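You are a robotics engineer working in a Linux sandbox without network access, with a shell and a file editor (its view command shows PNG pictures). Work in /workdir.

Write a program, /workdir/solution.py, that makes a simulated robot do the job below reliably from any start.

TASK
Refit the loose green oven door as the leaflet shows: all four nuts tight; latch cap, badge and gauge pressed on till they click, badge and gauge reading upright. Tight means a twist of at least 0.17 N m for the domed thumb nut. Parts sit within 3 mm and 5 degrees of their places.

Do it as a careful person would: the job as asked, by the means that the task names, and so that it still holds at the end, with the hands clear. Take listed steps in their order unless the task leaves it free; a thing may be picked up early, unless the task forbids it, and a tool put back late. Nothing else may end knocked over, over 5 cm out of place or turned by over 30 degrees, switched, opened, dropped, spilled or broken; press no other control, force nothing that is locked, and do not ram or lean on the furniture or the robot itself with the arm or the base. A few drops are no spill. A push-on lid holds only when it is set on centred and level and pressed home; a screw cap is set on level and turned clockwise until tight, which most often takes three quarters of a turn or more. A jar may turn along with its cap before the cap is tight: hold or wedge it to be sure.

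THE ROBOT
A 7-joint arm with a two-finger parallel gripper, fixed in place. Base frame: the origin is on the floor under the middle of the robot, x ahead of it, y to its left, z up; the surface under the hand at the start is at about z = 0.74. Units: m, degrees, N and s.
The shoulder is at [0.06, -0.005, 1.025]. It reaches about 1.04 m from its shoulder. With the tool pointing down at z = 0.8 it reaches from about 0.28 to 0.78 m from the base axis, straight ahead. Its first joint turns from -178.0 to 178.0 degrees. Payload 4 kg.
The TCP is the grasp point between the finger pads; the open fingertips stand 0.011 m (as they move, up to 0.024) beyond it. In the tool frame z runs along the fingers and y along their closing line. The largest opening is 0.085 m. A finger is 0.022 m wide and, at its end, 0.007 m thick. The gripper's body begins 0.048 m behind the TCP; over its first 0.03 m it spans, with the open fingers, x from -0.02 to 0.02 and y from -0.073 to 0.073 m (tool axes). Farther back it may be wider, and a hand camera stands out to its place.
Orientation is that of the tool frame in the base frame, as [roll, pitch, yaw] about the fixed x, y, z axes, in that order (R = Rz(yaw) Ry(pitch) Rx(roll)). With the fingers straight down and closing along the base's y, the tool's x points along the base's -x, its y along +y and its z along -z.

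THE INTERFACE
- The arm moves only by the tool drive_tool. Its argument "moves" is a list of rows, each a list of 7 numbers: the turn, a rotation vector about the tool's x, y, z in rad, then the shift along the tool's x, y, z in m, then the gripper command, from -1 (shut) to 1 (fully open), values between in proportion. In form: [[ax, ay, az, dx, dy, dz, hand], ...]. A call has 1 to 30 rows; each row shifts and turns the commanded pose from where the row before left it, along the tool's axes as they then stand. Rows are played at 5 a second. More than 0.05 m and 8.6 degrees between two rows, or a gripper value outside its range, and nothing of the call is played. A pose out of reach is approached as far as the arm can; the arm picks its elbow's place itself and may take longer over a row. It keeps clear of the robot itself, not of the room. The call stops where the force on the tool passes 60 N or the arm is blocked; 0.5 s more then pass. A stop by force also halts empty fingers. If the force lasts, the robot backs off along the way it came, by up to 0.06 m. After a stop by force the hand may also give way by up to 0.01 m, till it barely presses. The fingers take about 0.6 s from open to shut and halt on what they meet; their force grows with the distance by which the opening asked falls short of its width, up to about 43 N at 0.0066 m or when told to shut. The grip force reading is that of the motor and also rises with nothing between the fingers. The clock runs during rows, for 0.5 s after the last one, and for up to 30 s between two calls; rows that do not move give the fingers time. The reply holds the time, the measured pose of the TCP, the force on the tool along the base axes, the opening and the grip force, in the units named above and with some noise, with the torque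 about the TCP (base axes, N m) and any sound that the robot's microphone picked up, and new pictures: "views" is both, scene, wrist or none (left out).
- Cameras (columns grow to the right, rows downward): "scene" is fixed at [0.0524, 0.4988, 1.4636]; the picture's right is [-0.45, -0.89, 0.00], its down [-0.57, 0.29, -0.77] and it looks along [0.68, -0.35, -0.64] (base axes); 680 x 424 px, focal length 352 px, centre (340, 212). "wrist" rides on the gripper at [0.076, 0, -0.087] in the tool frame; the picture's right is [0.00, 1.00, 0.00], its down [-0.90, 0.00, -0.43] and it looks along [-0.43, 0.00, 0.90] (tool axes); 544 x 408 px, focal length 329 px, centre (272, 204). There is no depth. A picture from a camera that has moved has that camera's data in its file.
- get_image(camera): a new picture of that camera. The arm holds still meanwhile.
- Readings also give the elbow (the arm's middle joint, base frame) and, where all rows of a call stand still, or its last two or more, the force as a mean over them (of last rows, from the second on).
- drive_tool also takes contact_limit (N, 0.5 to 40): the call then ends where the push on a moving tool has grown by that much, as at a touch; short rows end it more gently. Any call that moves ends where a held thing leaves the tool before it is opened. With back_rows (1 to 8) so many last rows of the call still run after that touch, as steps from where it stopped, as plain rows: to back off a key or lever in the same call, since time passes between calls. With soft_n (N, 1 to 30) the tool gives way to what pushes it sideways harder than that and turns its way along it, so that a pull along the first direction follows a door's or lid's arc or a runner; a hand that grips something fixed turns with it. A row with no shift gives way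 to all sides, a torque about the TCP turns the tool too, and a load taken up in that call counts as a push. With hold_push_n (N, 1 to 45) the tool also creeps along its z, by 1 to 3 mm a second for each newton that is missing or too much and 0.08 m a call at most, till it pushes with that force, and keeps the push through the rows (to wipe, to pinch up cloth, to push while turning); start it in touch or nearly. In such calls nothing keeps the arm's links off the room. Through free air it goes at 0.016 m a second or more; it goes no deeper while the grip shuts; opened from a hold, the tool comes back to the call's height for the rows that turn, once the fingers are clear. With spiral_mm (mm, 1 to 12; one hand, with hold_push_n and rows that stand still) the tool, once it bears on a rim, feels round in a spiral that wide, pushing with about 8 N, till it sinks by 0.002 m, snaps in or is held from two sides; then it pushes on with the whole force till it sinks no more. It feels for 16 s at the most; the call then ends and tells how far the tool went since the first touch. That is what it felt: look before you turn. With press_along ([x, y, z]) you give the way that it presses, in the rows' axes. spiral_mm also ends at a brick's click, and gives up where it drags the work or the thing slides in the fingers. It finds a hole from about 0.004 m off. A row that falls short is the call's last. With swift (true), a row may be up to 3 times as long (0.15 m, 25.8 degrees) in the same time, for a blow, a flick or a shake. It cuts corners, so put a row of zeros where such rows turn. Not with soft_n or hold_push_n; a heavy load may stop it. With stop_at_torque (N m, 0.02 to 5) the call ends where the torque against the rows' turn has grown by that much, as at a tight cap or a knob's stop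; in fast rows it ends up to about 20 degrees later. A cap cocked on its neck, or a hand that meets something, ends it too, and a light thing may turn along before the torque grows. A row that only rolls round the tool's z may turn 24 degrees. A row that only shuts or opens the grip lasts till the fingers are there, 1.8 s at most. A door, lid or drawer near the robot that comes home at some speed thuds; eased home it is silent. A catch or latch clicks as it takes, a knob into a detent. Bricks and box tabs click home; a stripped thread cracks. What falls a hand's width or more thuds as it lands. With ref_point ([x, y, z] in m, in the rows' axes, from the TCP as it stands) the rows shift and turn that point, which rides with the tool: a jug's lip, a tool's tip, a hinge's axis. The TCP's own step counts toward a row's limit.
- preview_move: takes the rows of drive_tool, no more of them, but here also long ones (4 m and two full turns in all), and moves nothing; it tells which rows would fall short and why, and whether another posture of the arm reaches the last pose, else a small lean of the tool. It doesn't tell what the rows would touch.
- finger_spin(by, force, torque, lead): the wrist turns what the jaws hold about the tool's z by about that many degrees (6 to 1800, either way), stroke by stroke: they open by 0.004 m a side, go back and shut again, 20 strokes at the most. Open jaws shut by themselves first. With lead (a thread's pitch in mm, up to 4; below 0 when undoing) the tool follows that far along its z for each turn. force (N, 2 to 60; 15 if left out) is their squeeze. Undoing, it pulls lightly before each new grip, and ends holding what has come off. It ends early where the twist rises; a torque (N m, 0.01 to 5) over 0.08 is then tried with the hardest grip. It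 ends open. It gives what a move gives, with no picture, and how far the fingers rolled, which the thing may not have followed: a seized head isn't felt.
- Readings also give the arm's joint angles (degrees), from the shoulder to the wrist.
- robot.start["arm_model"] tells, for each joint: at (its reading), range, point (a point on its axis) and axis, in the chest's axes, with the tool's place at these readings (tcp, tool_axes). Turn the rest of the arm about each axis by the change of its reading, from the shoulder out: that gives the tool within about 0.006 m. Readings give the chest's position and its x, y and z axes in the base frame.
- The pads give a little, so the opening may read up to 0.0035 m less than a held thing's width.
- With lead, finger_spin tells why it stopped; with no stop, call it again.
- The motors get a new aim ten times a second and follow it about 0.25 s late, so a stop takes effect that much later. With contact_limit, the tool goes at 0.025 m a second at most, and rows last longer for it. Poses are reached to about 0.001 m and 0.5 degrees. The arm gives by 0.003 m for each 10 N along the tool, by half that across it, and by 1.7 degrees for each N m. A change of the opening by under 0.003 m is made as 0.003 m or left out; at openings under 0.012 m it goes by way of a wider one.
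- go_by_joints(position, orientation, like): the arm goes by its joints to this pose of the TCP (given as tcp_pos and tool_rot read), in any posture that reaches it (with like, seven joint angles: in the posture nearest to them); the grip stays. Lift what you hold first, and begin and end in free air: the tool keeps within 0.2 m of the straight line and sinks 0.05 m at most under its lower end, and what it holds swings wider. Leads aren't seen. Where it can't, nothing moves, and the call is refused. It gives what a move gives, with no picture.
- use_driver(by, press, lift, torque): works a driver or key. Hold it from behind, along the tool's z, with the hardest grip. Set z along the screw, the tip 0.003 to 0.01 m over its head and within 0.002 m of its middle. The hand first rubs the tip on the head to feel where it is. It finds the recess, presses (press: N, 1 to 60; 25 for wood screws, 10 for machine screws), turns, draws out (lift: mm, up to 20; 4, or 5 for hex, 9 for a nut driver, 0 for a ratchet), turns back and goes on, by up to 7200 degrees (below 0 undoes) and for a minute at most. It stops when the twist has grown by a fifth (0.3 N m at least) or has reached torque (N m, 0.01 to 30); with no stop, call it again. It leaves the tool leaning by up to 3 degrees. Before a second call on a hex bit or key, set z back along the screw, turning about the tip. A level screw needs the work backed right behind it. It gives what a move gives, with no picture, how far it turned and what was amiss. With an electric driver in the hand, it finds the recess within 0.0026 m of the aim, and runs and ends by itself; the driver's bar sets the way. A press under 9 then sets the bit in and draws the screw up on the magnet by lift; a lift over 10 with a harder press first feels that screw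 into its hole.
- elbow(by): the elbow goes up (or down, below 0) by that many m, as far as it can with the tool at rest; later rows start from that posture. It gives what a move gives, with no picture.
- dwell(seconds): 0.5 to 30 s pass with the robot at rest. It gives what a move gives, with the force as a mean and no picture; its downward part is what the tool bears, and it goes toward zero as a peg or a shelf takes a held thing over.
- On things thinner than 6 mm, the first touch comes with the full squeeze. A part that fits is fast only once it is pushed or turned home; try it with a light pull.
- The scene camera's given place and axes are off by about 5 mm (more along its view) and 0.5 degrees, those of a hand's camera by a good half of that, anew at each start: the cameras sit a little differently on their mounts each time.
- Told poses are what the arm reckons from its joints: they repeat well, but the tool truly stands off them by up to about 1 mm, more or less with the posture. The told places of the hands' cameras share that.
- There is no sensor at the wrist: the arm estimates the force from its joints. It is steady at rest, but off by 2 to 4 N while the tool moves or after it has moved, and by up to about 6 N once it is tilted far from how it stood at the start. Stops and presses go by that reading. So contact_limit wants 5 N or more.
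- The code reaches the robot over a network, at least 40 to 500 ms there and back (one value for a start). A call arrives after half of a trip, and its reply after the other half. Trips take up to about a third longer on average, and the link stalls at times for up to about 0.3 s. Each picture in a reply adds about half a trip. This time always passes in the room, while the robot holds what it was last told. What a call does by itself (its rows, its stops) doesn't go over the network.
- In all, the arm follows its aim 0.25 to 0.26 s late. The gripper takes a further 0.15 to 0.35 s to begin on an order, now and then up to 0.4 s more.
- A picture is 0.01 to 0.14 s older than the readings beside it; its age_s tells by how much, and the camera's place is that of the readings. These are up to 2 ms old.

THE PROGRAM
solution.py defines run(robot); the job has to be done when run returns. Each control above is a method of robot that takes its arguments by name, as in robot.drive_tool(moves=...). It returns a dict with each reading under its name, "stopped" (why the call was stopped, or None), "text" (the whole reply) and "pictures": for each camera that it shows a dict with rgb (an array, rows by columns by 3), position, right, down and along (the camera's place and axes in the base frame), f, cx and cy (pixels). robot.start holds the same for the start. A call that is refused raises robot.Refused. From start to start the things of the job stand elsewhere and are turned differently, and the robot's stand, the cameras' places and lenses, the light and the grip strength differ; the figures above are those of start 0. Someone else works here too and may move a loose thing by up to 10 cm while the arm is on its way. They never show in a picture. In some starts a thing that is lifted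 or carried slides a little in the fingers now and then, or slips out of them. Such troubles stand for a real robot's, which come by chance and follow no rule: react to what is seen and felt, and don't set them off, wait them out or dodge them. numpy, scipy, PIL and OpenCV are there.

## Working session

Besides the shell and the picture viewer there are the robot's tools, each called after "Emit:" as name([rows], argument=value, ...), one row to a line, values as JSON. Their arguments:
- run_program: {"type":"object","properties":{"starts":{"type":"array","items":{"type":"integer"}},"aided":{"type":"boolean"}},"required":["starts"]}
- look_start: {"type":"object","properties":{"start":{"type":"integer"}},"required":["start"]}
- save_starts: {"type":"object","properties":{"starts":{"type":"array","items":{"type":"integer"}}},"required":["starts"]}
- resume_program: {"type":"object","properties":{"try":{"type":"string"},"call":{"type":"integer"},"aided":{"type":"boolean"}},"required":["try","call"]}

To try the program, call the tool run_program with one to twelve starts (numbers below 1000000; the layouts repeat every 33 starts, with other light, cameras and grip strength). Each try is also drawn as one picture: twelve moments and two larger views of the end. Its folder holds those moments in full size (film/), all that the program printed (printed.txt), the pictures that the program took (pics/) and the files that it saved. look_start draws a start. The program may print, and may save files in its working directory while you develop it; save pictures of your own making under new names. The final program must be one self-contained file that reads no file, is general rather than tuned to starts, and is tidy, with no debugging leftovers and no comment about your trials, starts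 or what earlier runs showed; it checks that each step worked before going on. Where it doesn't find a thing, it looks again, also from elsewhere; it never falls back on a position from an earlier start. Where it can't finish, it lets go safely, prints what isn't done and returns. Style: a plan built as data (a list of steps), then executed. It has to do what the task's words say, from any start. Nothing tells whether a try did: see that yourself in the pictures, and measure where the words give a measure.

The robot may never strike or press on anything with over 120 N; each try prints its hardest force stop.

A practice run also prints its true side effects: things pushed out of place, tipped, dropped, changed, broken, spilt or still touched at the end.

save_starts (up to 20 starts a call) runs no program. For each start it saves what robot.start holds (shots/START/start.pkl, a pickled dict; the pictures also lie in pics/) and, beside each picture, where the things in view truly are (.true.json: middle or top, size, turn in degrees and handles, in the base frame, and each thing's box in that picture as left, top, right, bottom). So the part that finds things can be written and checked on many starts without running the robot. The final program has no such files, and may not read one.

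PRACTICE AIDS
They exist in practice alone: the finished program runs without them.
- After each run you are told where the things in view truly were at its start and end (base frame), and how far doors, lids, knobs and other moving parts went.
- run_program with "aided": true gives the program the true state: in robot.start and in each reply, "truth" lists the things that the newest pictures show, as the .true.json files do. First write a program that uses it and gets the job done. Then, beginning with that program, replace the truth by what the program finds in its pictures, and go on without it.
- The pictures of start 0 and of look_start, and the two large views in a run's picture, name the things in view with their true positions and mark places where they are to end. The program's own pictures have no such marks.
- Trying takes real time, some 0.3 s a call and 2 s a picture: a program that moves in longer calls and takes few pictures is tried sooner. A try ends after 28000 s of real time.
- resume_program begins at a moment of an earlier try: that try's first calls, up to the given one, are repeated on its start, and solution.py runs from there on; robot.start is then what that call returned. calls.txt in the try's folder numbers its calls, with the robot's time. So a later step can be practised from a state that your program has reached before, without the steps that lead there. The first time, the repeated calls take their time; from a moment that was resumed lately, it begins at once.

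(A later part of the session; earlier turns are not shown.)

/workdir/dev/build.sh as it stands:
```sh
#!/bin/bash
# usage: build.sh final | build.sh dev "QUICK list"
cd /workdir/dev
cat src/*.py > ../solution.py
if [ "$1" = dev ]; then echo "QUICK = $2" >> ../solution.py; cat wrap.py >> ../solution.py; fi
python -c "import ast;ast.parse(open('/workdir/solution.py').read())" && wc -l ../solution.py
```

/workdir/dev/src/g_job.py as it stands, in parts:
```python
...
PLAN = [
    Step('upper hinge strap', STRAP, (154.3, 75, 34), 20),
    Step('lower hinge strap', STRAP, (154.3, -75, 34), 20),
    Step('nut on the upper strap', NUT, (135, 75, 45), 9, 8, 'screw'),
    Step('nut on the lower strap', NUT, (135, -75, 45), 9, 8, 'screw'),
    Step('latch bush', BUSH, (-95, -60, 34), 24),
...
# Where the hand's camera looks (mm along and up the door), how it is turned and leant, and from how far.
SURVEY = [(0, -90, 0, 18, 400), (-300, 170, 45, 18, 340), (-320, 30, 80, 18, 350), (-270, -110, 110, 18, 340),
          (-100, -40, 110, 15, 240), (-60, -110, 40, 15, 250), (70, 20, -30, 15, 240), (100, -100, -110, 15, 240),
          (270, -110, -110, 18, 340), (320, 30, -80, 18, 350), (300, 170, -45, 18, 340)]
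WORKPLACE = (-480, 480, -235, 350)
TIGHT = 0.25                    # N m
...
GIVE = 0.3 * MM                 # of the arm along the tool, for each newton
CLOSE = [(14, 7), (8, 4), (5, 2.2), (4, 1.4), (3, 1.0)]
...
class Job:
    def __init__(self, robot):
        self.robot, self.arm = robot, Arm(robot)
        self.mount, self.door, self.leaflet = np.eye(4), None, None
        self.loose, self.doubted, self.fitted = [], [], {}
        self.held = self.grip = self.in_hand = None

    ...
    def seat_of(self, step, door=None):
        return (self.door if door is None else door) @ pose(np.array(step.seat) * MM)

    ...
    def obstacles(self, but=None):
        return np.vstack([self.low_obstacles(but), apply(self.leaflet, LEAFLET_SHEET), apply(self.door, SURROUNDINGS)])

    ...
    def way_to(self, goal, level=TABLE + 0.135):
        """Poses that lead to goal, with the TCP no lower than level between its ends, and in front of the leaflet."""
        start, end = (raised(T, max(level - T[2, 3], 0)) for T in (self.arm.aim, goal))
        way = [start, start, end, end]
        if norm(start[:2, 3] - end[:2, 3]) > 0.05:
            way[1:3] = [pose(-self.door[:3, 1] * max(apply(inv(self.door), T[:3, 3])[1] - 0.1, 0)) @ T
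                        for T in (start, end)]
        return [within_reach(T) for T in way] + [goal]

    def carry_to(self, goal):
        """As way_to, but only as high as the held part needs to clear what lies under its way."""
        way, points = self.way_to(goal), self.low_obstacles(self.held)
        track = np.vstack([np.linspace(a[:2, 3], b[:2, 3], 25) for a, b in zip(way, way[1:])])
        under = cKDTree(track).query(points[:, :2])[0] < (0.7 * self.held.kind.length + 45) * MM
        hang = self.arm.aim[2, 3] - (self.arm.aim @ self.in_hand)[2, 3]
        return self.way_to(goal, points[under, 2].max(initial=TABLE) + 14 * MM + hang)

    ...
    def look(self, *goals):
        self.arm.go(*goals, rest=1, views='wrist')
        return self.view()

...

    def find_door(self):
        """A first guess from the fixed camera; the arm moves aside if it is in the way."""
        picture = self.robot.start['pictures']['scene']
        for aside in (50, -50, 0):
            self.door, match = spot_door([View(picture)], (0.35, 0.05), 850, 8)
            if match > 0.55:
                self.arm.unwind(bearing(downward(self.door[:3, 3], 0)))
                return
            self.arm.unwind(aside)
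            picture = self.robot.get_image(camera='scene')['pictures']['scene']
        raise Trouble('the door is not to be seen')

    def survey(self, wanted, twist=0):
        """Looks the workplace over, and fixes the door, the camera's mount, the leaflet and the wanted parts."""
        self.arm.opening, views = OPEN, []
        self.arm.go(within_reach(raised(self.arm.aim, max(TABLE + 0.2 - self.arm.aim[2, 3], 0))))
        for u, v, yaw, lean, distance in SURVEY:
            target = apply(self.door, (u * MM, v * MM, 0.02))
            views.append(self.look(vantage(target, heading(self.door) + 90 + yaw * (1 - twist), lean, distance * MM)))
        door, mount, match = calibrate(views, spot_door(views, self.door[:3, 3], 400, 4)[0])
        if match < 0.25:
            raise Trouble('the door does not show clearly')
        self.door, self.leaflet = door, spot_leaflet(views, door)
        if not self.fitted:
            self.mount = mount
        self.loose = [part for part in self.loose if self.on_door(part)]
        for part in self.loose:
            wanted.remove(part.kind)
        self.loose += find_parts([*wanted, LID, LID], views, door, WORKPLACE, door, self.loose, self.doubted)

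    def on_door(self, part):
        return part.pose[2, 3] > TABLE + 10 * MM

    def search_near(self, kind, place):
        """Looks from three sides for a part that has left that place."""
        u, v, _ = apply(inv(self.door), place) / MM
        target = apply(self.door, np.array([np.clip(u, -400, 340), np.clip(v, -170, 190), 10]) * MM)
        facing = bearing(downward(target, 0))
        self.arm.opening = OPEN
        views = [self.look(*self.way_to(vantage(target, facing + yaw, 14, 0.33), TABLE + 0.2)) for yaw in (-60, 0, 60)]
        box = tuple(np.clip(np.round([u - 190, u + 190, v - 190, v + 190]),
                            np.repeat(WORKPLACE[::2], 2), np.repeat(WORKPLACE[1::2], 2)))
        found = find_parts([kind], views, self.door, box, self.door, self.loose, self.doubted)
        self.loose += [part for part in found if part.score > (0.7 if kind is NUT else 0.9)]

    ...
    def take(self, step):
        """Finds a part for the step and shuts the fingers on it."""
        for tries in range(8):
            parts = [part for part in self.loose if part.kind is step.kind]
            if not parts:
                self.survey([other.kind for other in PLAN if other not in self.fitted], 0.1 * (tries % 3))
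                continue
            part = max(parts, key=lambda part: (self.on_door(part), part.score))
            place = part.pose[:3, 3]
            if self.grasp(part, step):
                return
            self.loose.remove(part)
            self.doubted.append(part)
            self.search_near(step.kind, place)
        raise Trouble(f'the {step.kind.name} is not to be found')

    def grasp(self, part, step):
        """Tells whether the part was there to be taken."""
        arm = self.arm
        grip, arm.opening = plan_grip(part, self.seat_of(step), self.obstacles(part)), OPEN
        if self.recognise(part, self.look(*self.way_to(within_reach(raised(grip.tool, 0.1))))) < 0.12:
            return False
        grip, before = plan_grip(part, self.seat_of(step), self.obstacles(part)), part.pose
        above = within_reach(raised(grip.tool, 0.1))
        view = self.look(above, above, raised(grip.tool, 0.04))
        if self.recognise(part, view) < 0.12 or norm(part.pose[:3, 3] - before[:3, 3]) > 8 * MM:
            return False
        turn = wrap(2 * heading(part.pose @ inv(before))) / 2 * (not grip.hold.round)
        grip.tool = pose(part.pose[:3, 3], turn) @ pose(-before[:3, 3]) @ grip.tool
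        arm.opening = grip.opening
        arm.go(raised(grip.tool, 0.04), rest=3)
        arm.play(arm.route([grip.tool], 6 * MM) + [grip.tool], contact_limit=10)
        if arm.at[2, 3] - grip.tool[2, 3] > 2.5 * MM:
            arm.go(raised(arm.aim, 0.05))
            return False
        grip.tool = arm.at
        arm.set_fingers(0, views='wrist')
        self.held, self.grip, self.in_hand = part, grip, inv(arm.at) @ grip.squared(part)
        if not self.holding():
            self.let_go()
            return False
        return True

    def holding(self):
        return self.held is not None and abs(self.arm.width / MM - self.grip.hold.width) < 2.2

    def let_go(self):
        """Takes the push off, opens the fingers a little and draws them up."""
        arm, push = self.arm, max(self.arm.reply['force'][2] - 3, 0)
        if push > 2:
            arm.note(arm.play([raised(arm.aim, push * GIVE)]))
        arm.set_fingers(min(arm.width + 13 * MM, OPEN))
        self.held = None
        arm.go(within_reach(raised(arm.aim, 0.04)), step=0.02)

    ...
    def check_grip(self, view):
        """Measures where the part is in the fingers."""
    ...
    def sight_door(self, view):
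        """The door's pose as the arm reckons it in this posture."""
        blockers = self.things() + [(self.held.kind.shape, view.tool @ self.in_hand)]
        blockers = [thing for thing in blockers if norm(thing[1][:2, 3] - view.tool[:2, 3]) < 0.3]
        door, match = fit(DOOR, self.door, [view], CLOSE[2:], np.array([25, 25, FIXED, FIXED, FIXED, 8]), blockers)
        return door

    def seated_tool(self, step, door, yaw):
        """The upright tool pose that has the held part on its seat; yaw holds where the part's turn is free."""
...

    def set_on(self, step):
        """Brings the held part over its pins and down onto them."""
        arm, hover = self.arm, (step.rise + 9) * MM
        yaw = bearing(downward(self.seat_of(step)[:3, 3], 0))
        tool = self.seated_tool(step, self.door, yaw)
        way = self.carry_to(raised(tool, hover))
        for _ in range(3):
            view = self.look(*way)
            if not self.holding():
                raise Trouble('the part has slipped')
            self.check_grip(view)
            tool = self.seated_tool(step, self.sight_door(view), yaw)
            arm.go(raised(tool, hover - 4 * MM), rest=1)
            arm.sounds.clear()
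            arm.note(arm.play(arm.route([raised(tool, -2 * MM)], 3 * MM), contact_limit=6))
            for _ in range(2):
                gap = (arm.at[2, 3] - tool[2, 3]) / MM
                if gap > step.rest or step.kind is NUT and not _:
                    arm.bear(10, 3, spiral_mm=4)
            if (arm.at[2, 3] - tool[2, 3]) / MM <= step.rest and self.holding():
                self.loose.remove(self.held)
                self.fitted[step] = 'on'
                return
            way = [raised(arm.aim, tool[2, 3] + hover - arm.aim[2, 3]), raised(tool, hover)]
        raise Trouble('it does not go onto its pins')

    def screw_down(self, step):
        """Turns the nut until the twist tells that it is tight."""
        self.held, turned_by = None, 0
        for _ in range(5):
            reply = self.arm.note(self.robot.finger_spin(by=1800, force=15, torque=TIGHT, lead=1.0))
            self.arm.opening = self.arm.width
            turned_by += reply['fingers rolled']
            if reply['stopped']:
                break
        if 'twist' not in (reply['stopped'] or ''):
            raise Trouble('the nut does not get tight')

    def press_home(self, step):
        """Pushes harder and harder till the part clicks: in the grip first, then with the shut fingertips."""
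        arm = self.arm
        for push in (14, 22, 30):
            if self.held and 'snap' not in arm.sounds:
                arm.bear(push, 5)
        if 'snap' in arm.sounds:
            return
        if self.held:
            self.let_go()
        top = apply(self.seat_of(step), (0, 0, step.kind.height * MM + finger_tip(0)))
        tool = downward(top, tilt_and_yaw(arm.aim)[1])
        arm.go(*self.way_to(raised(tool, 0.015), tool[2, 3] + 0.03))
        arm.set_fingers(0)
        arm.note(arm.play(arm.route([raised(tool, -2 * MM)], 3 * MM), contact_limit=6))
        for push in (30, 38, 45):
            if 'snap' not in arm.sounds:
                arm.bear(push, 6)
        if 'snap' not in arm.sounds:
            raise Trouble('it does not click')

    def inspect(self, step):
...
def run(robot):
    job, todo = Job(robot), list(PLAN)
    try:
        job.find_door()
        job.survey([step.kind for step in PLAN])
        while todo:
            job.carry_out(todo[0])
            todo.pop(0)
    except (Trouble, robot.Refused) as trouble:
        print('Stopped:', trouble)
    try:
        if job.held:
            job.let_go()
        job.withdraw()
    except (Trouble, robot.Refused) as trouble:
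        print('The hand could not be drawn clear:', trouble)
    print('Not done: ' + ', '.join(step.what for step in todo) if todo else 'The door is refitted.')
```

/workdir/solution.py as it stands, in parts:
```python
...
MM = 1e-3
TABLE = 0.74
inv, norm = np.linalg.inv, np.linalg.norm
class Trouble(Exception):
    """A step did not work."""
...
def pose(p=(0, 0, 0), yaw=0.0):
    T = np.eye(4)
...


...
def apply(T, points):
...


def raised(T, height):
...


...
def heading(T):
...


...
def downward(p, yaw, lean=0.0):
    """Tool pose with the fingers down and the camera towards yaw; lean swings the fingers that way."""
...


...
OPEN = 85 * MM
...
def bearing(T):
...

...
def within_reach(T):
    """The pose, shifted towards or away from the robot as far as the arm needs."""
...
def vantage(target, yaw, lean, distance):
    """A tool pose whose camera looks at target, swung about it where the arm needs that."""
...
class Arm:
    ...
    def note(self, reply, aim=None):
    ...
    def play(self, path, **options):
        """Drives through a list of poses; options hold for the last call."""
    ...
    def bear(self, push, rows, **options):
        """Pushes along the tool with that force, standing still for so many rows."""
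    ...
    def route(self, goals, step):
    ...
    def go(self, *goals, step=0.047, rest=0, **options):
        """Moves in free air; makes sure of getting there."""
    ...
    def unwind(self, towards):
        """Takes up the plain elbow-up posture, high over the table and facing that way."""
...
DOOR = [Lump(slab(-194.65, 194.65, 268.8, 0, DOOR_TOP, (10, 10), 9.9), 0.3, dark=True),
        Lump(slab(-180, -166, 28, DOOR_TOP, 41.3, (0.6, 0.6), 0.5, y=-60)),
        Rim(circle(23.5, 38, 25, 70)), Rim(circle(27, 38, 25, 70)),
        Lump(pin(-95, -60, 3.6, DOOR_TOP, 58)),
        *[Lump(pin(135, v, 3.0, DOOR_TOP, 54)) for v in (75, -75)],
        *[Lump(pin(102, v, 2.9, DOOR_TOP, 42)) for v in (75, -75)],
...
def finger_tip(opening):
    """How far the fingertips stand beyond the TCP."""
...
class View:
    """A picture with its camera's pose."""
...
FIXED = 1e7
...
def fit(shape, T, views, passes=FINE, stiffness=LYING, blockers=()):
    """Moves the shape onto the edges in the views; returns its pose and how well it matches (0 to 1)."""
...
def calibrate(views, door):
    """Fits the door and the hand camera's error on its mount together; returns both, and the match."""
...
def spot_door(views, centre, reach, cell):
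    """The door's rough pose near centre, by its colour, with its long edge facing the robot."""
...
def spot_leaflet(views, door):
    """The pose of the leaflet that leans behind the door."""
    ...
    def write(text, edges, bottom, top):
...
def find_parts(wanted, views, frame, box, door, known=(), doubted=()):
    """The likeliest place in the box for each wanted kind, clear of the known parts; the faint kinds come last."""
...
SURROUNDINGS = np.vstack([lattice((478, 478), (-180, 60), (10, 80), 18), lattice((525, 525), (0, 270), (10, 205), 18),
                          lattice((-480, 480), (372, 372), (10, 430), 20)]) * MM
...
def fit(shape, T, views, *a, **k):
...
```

```bash
cd /workdir/dev; python - <<'E'
import re
p='src/g_job.py'; s=open(p).read()
def rep(a,b,n=1):
    global s
    assert s.count(a)>=1,(a,s.count(a))
    if n==1: assert s.count(a)==1,(a,s.count(a))
    s=s.replace(a,b)
rep("9, 8, 'screw'","9, 7.6, 'screw'",0)
rep("""        self.mount, self.door, self.leaflet = np.eye(4), None, None
        self.loose, self.doubted, self.fitted = [], [], {}
""","""        self.mount = np.eye(4)
        self.door = self.bench = self.leaflet = None        # the bench is where the door lay at first
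        self.loose, self.doubted, self.fitted = [], [], []
""")
rep("apply(self.door, SURROUNDINGS)","apply(self.bench, SURROUNDINGS)")
rep("pose(-self.door[:3, 1] * max(apply(inv(self.door), T[:3, 3])[1] - 0.1, 0))","pose(-self.bench[:3, 1] * max(apply(inv(self.bench), T[:3, 3])[1] - 0.1, 0))")
a=s.index("    def find_door(self):"); b=s.index("    def on_door(self")
s=s[:a]+'''    def find_door(self):
        """A first guess from the fixed camera; the arm moves aside if it is in the way."""
        picture = self.robot.start['pictures']['scene']
        for aside in (50, -50, 0):
            self.bench, match = spot_door([View(picture)], (0.35, 0.05), 850, 8)
            if match > 0.55:
                self.arm.unwind(bearing(downward(self.bench[:3, 3], 0)))
                return
            self.arm.unwind(aside)
            picture = self.robot.get_image(camera='scene')['pictures']['scene']
        raise Trouble('the door is not to be seen')

    def tour(self):
        """Looks the workplace over and fixes the door; the first time also the camera's mount and the leaflet."""
        arm = self.arm
        for _ in range(3):
            arm.opening, views, twist = arm.opening if self.held else OPEN, [], next(self.twists)
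            arm.go(within_reach(raised(arm.aim, max(TABLE + 0.2 - arm.aim[2, 3], 0))))
            for u, v, yaw, lean, distance in TOUR:
                target = apply(self.bench, (u * MM, v * MM, 0.02))
                views.append(self.look(vantage(target, heading(self.bench) + 90 + yaw * twist, lean, distance * MM)))
            door, mount, match = calibrate(views, spot_door(views, self.bench[:3, 3], 400, 4)[0])
            if match > 0.25:
                if self.door is None:
                    self.bench, self.mount, self.leaflet = door, mount, spot_leaflet(views, door)
                self.door = door
                return views
        raise Trouble('the door does not show clearly')

    def survey(self):
        """Finds the parts that are still to be fitted."""
        views, wanted = self.tour(), [step.kind for step in PLAN if step not in self.fitted]
        self.loose = [part for part in self.loose if self.on_door(part)]
        for part in self.loose:
            wanted.remove(part.kind)
        self.loose += find_parts([*wanted, LID, LID], views, self.bench, WORKPLACE, self.door, self.loose, self.doubted)

'''+s[b:]
rep("SURVEY = [(0, -90, 0, 18, 400), (-300, 170, 45, 18, 340), (-320, 30, 80, 18, 350), (-270, -110, 110, 18, 340),\n          (","TOUR = [(0, -90, 0, 18, 400), (-300, 170, 45, 18, 340), (-320, 30, 80, 18, 350), (-270, -110, 110, 18, 340),\n        (")
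rep("\n          (270, -110, -110","\n        (270, -110, -110")
rep("        self.mount = np.eye(4)\n","        self.mount, self.twists = np.eye(4), itertools.cycle((1.0, 0.88, 0.76))\n")
rep("u, v, _ = apply(inv(self.door), place) / MM\n        target = apply(self.door,","u, v, _ = apply(inv(self.bench), place) / MM\n        target = apply(self.bench,")
rep("find_parts([kind], views, self.door, box,","find_parts([kind], views, self.bench, box,")
rep("""        for tries in range(8):""","""        for _ in range(8):""")
rep("self.survey([other.kind for other in PLAN if other not in self.fitted], 0.1 * (tries % 3))","self.survey()")
rep("job.survey([step.kind for step in PLAN])","job.survey()")
rep("0.1))))) < 0.12:","0.1))))) < 0.16:")
rep("view) < 0.12 or","view) < 0.16 or")
rep("arm.note(arm.play([raised(arm.aim, push * GIVE)]))","arm.note(arm.play([raised(arm.aim, push * GIVE)] * 6))")
rep("""        door, match = fit(DOOR, self.door, [view], CLOSE[2:], np.array([25, 25, FIXED, FIXED, FIXED, 8]), blockers)
        return door
""","""        door, match = fit(DOOR, self.door, [view], CLOSE[2:], np.array([25, 25, FIXED, FIXED, FIXED, 8]), blockers)
        return door if match > 0.25 else None
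""")
a=s.index("    def set_on(self"); b=s.index("    def press_home(self")
s=s[:a]+'''    def set_on(self, step):
        """Brings the held part over its pins and down onto them."""
        arm, hover, door = self.arm, (step.rise + 9) * MM, self.door
        yaw = bearing(downward(self.seat_of(step)[:3, 3], 0))

        def too_high():
            return arm.at[2, 3] - tool[2, 3] > step.rest * MM

        for _ in range(3):
            view = self.look(*self.carry_to(raised(self.seated_tool(step, door, yaw), hover)))
            if not self.holding():
                raise Trouble('the part has slipped')
            self.check_grip(view)
            door = self.sight_door(view)
            if door is None:
                self.tour()
                door = self.door
                continue
            tool = self.seated_tool(step, door, yaw)
            arm.go(raised(tool, hover - 4 * MM), rest=1)
            arm.sounds.clear()
            arm.note(arm.play(arm.route([raised(tool, -2 * MM)], 3 * MM), contact_limit=6))
            if too_high() or step.kind is NUT:
                arm.bear(10, 4)
            if too_high():
                arm.bear(10, 3, spiral_mm=4)
            if self.holding() and not too_high():
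                self.loose.remove(self.held)
                self.fitted.append(step)
                return
            self.ease_off()
            arm.go(raised(arm.aim, tool[2, 3] + hover - arm.aim[2, 3]))
        raise Trouble('it does not go onto its pins')

    def screw_down(self, step):
        """Turns the nut until the twist tells that it is tight."""
        arm = self.arm
        if not self.held:
            tool = downward(apply(self.seat_of(step), (0, 0, 5 * MM + finger_tip(NUT.width * MM))), 0)
            tool = tool @ pose(yaw=-bearing(tool))
            arm.opening = (NUT.width + 14) * MM
            arm.go(*self.way_to(raised(tool, 0.03)), rest=3)
            arm.note(arm.play(arm.route([tool], 5 * MM), contact_limit=8))
        self.held = None
        for _ in range(4):
            reply = arm.note(self.robot.finger_spin(by=1800, force=15, torque=TIGHT, lead=1.0))
            arm.opening = arm.width
            if reply['stopped']:
                break
        if 'twist' not in (reply['stopped'] or ''):
            raise Trouble('the nut does not get tight')

'''+s[b:]
rep("""        if 'snap' not in arm.sounds:
            raise Trouble('it does not click')
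""","""        if 'snap' not in arm.sounds:
            arm.note(arm.play([raised(arm.aim, -k * MM) for k in (1, 2, 3, 3, 3)]))
        if 'snap' not in arm.sounds:
            raise Trouble('it does not click')
""")
rep('''    def let_go(self):
        """Takes the push off, opens the fingers a little and draws them up."""
        arm, push = self.arm, max(self.arm.reply['force'][2] - 3, 0)
        if push > 2:
            arm.note(arm.play([raised(arm.aim, push * GIVE)] * 6))
''','''    def ease_off(self):
        arm, push = self.arm, self.arm.reply['force'][2] - 3
        if push > 2:
            arm.note(arm.play([raised(arm.aim, push * GIVE)] * 6))

    def let_go(self):
        """Takes the push off, opens the fingers a little and draws them up."""
        arm = self.arm
        self.ease_off()
''')
open(p,'w').write(s)
E
./build.sh dev "[2,3,10,11]"; python -c "
import sys; sys.path.insert(0,'/workdir'); import solution"; python -m pyflakes ../solution.py 2>/dev/null | head
```

```text
1297 ../solution.py
```

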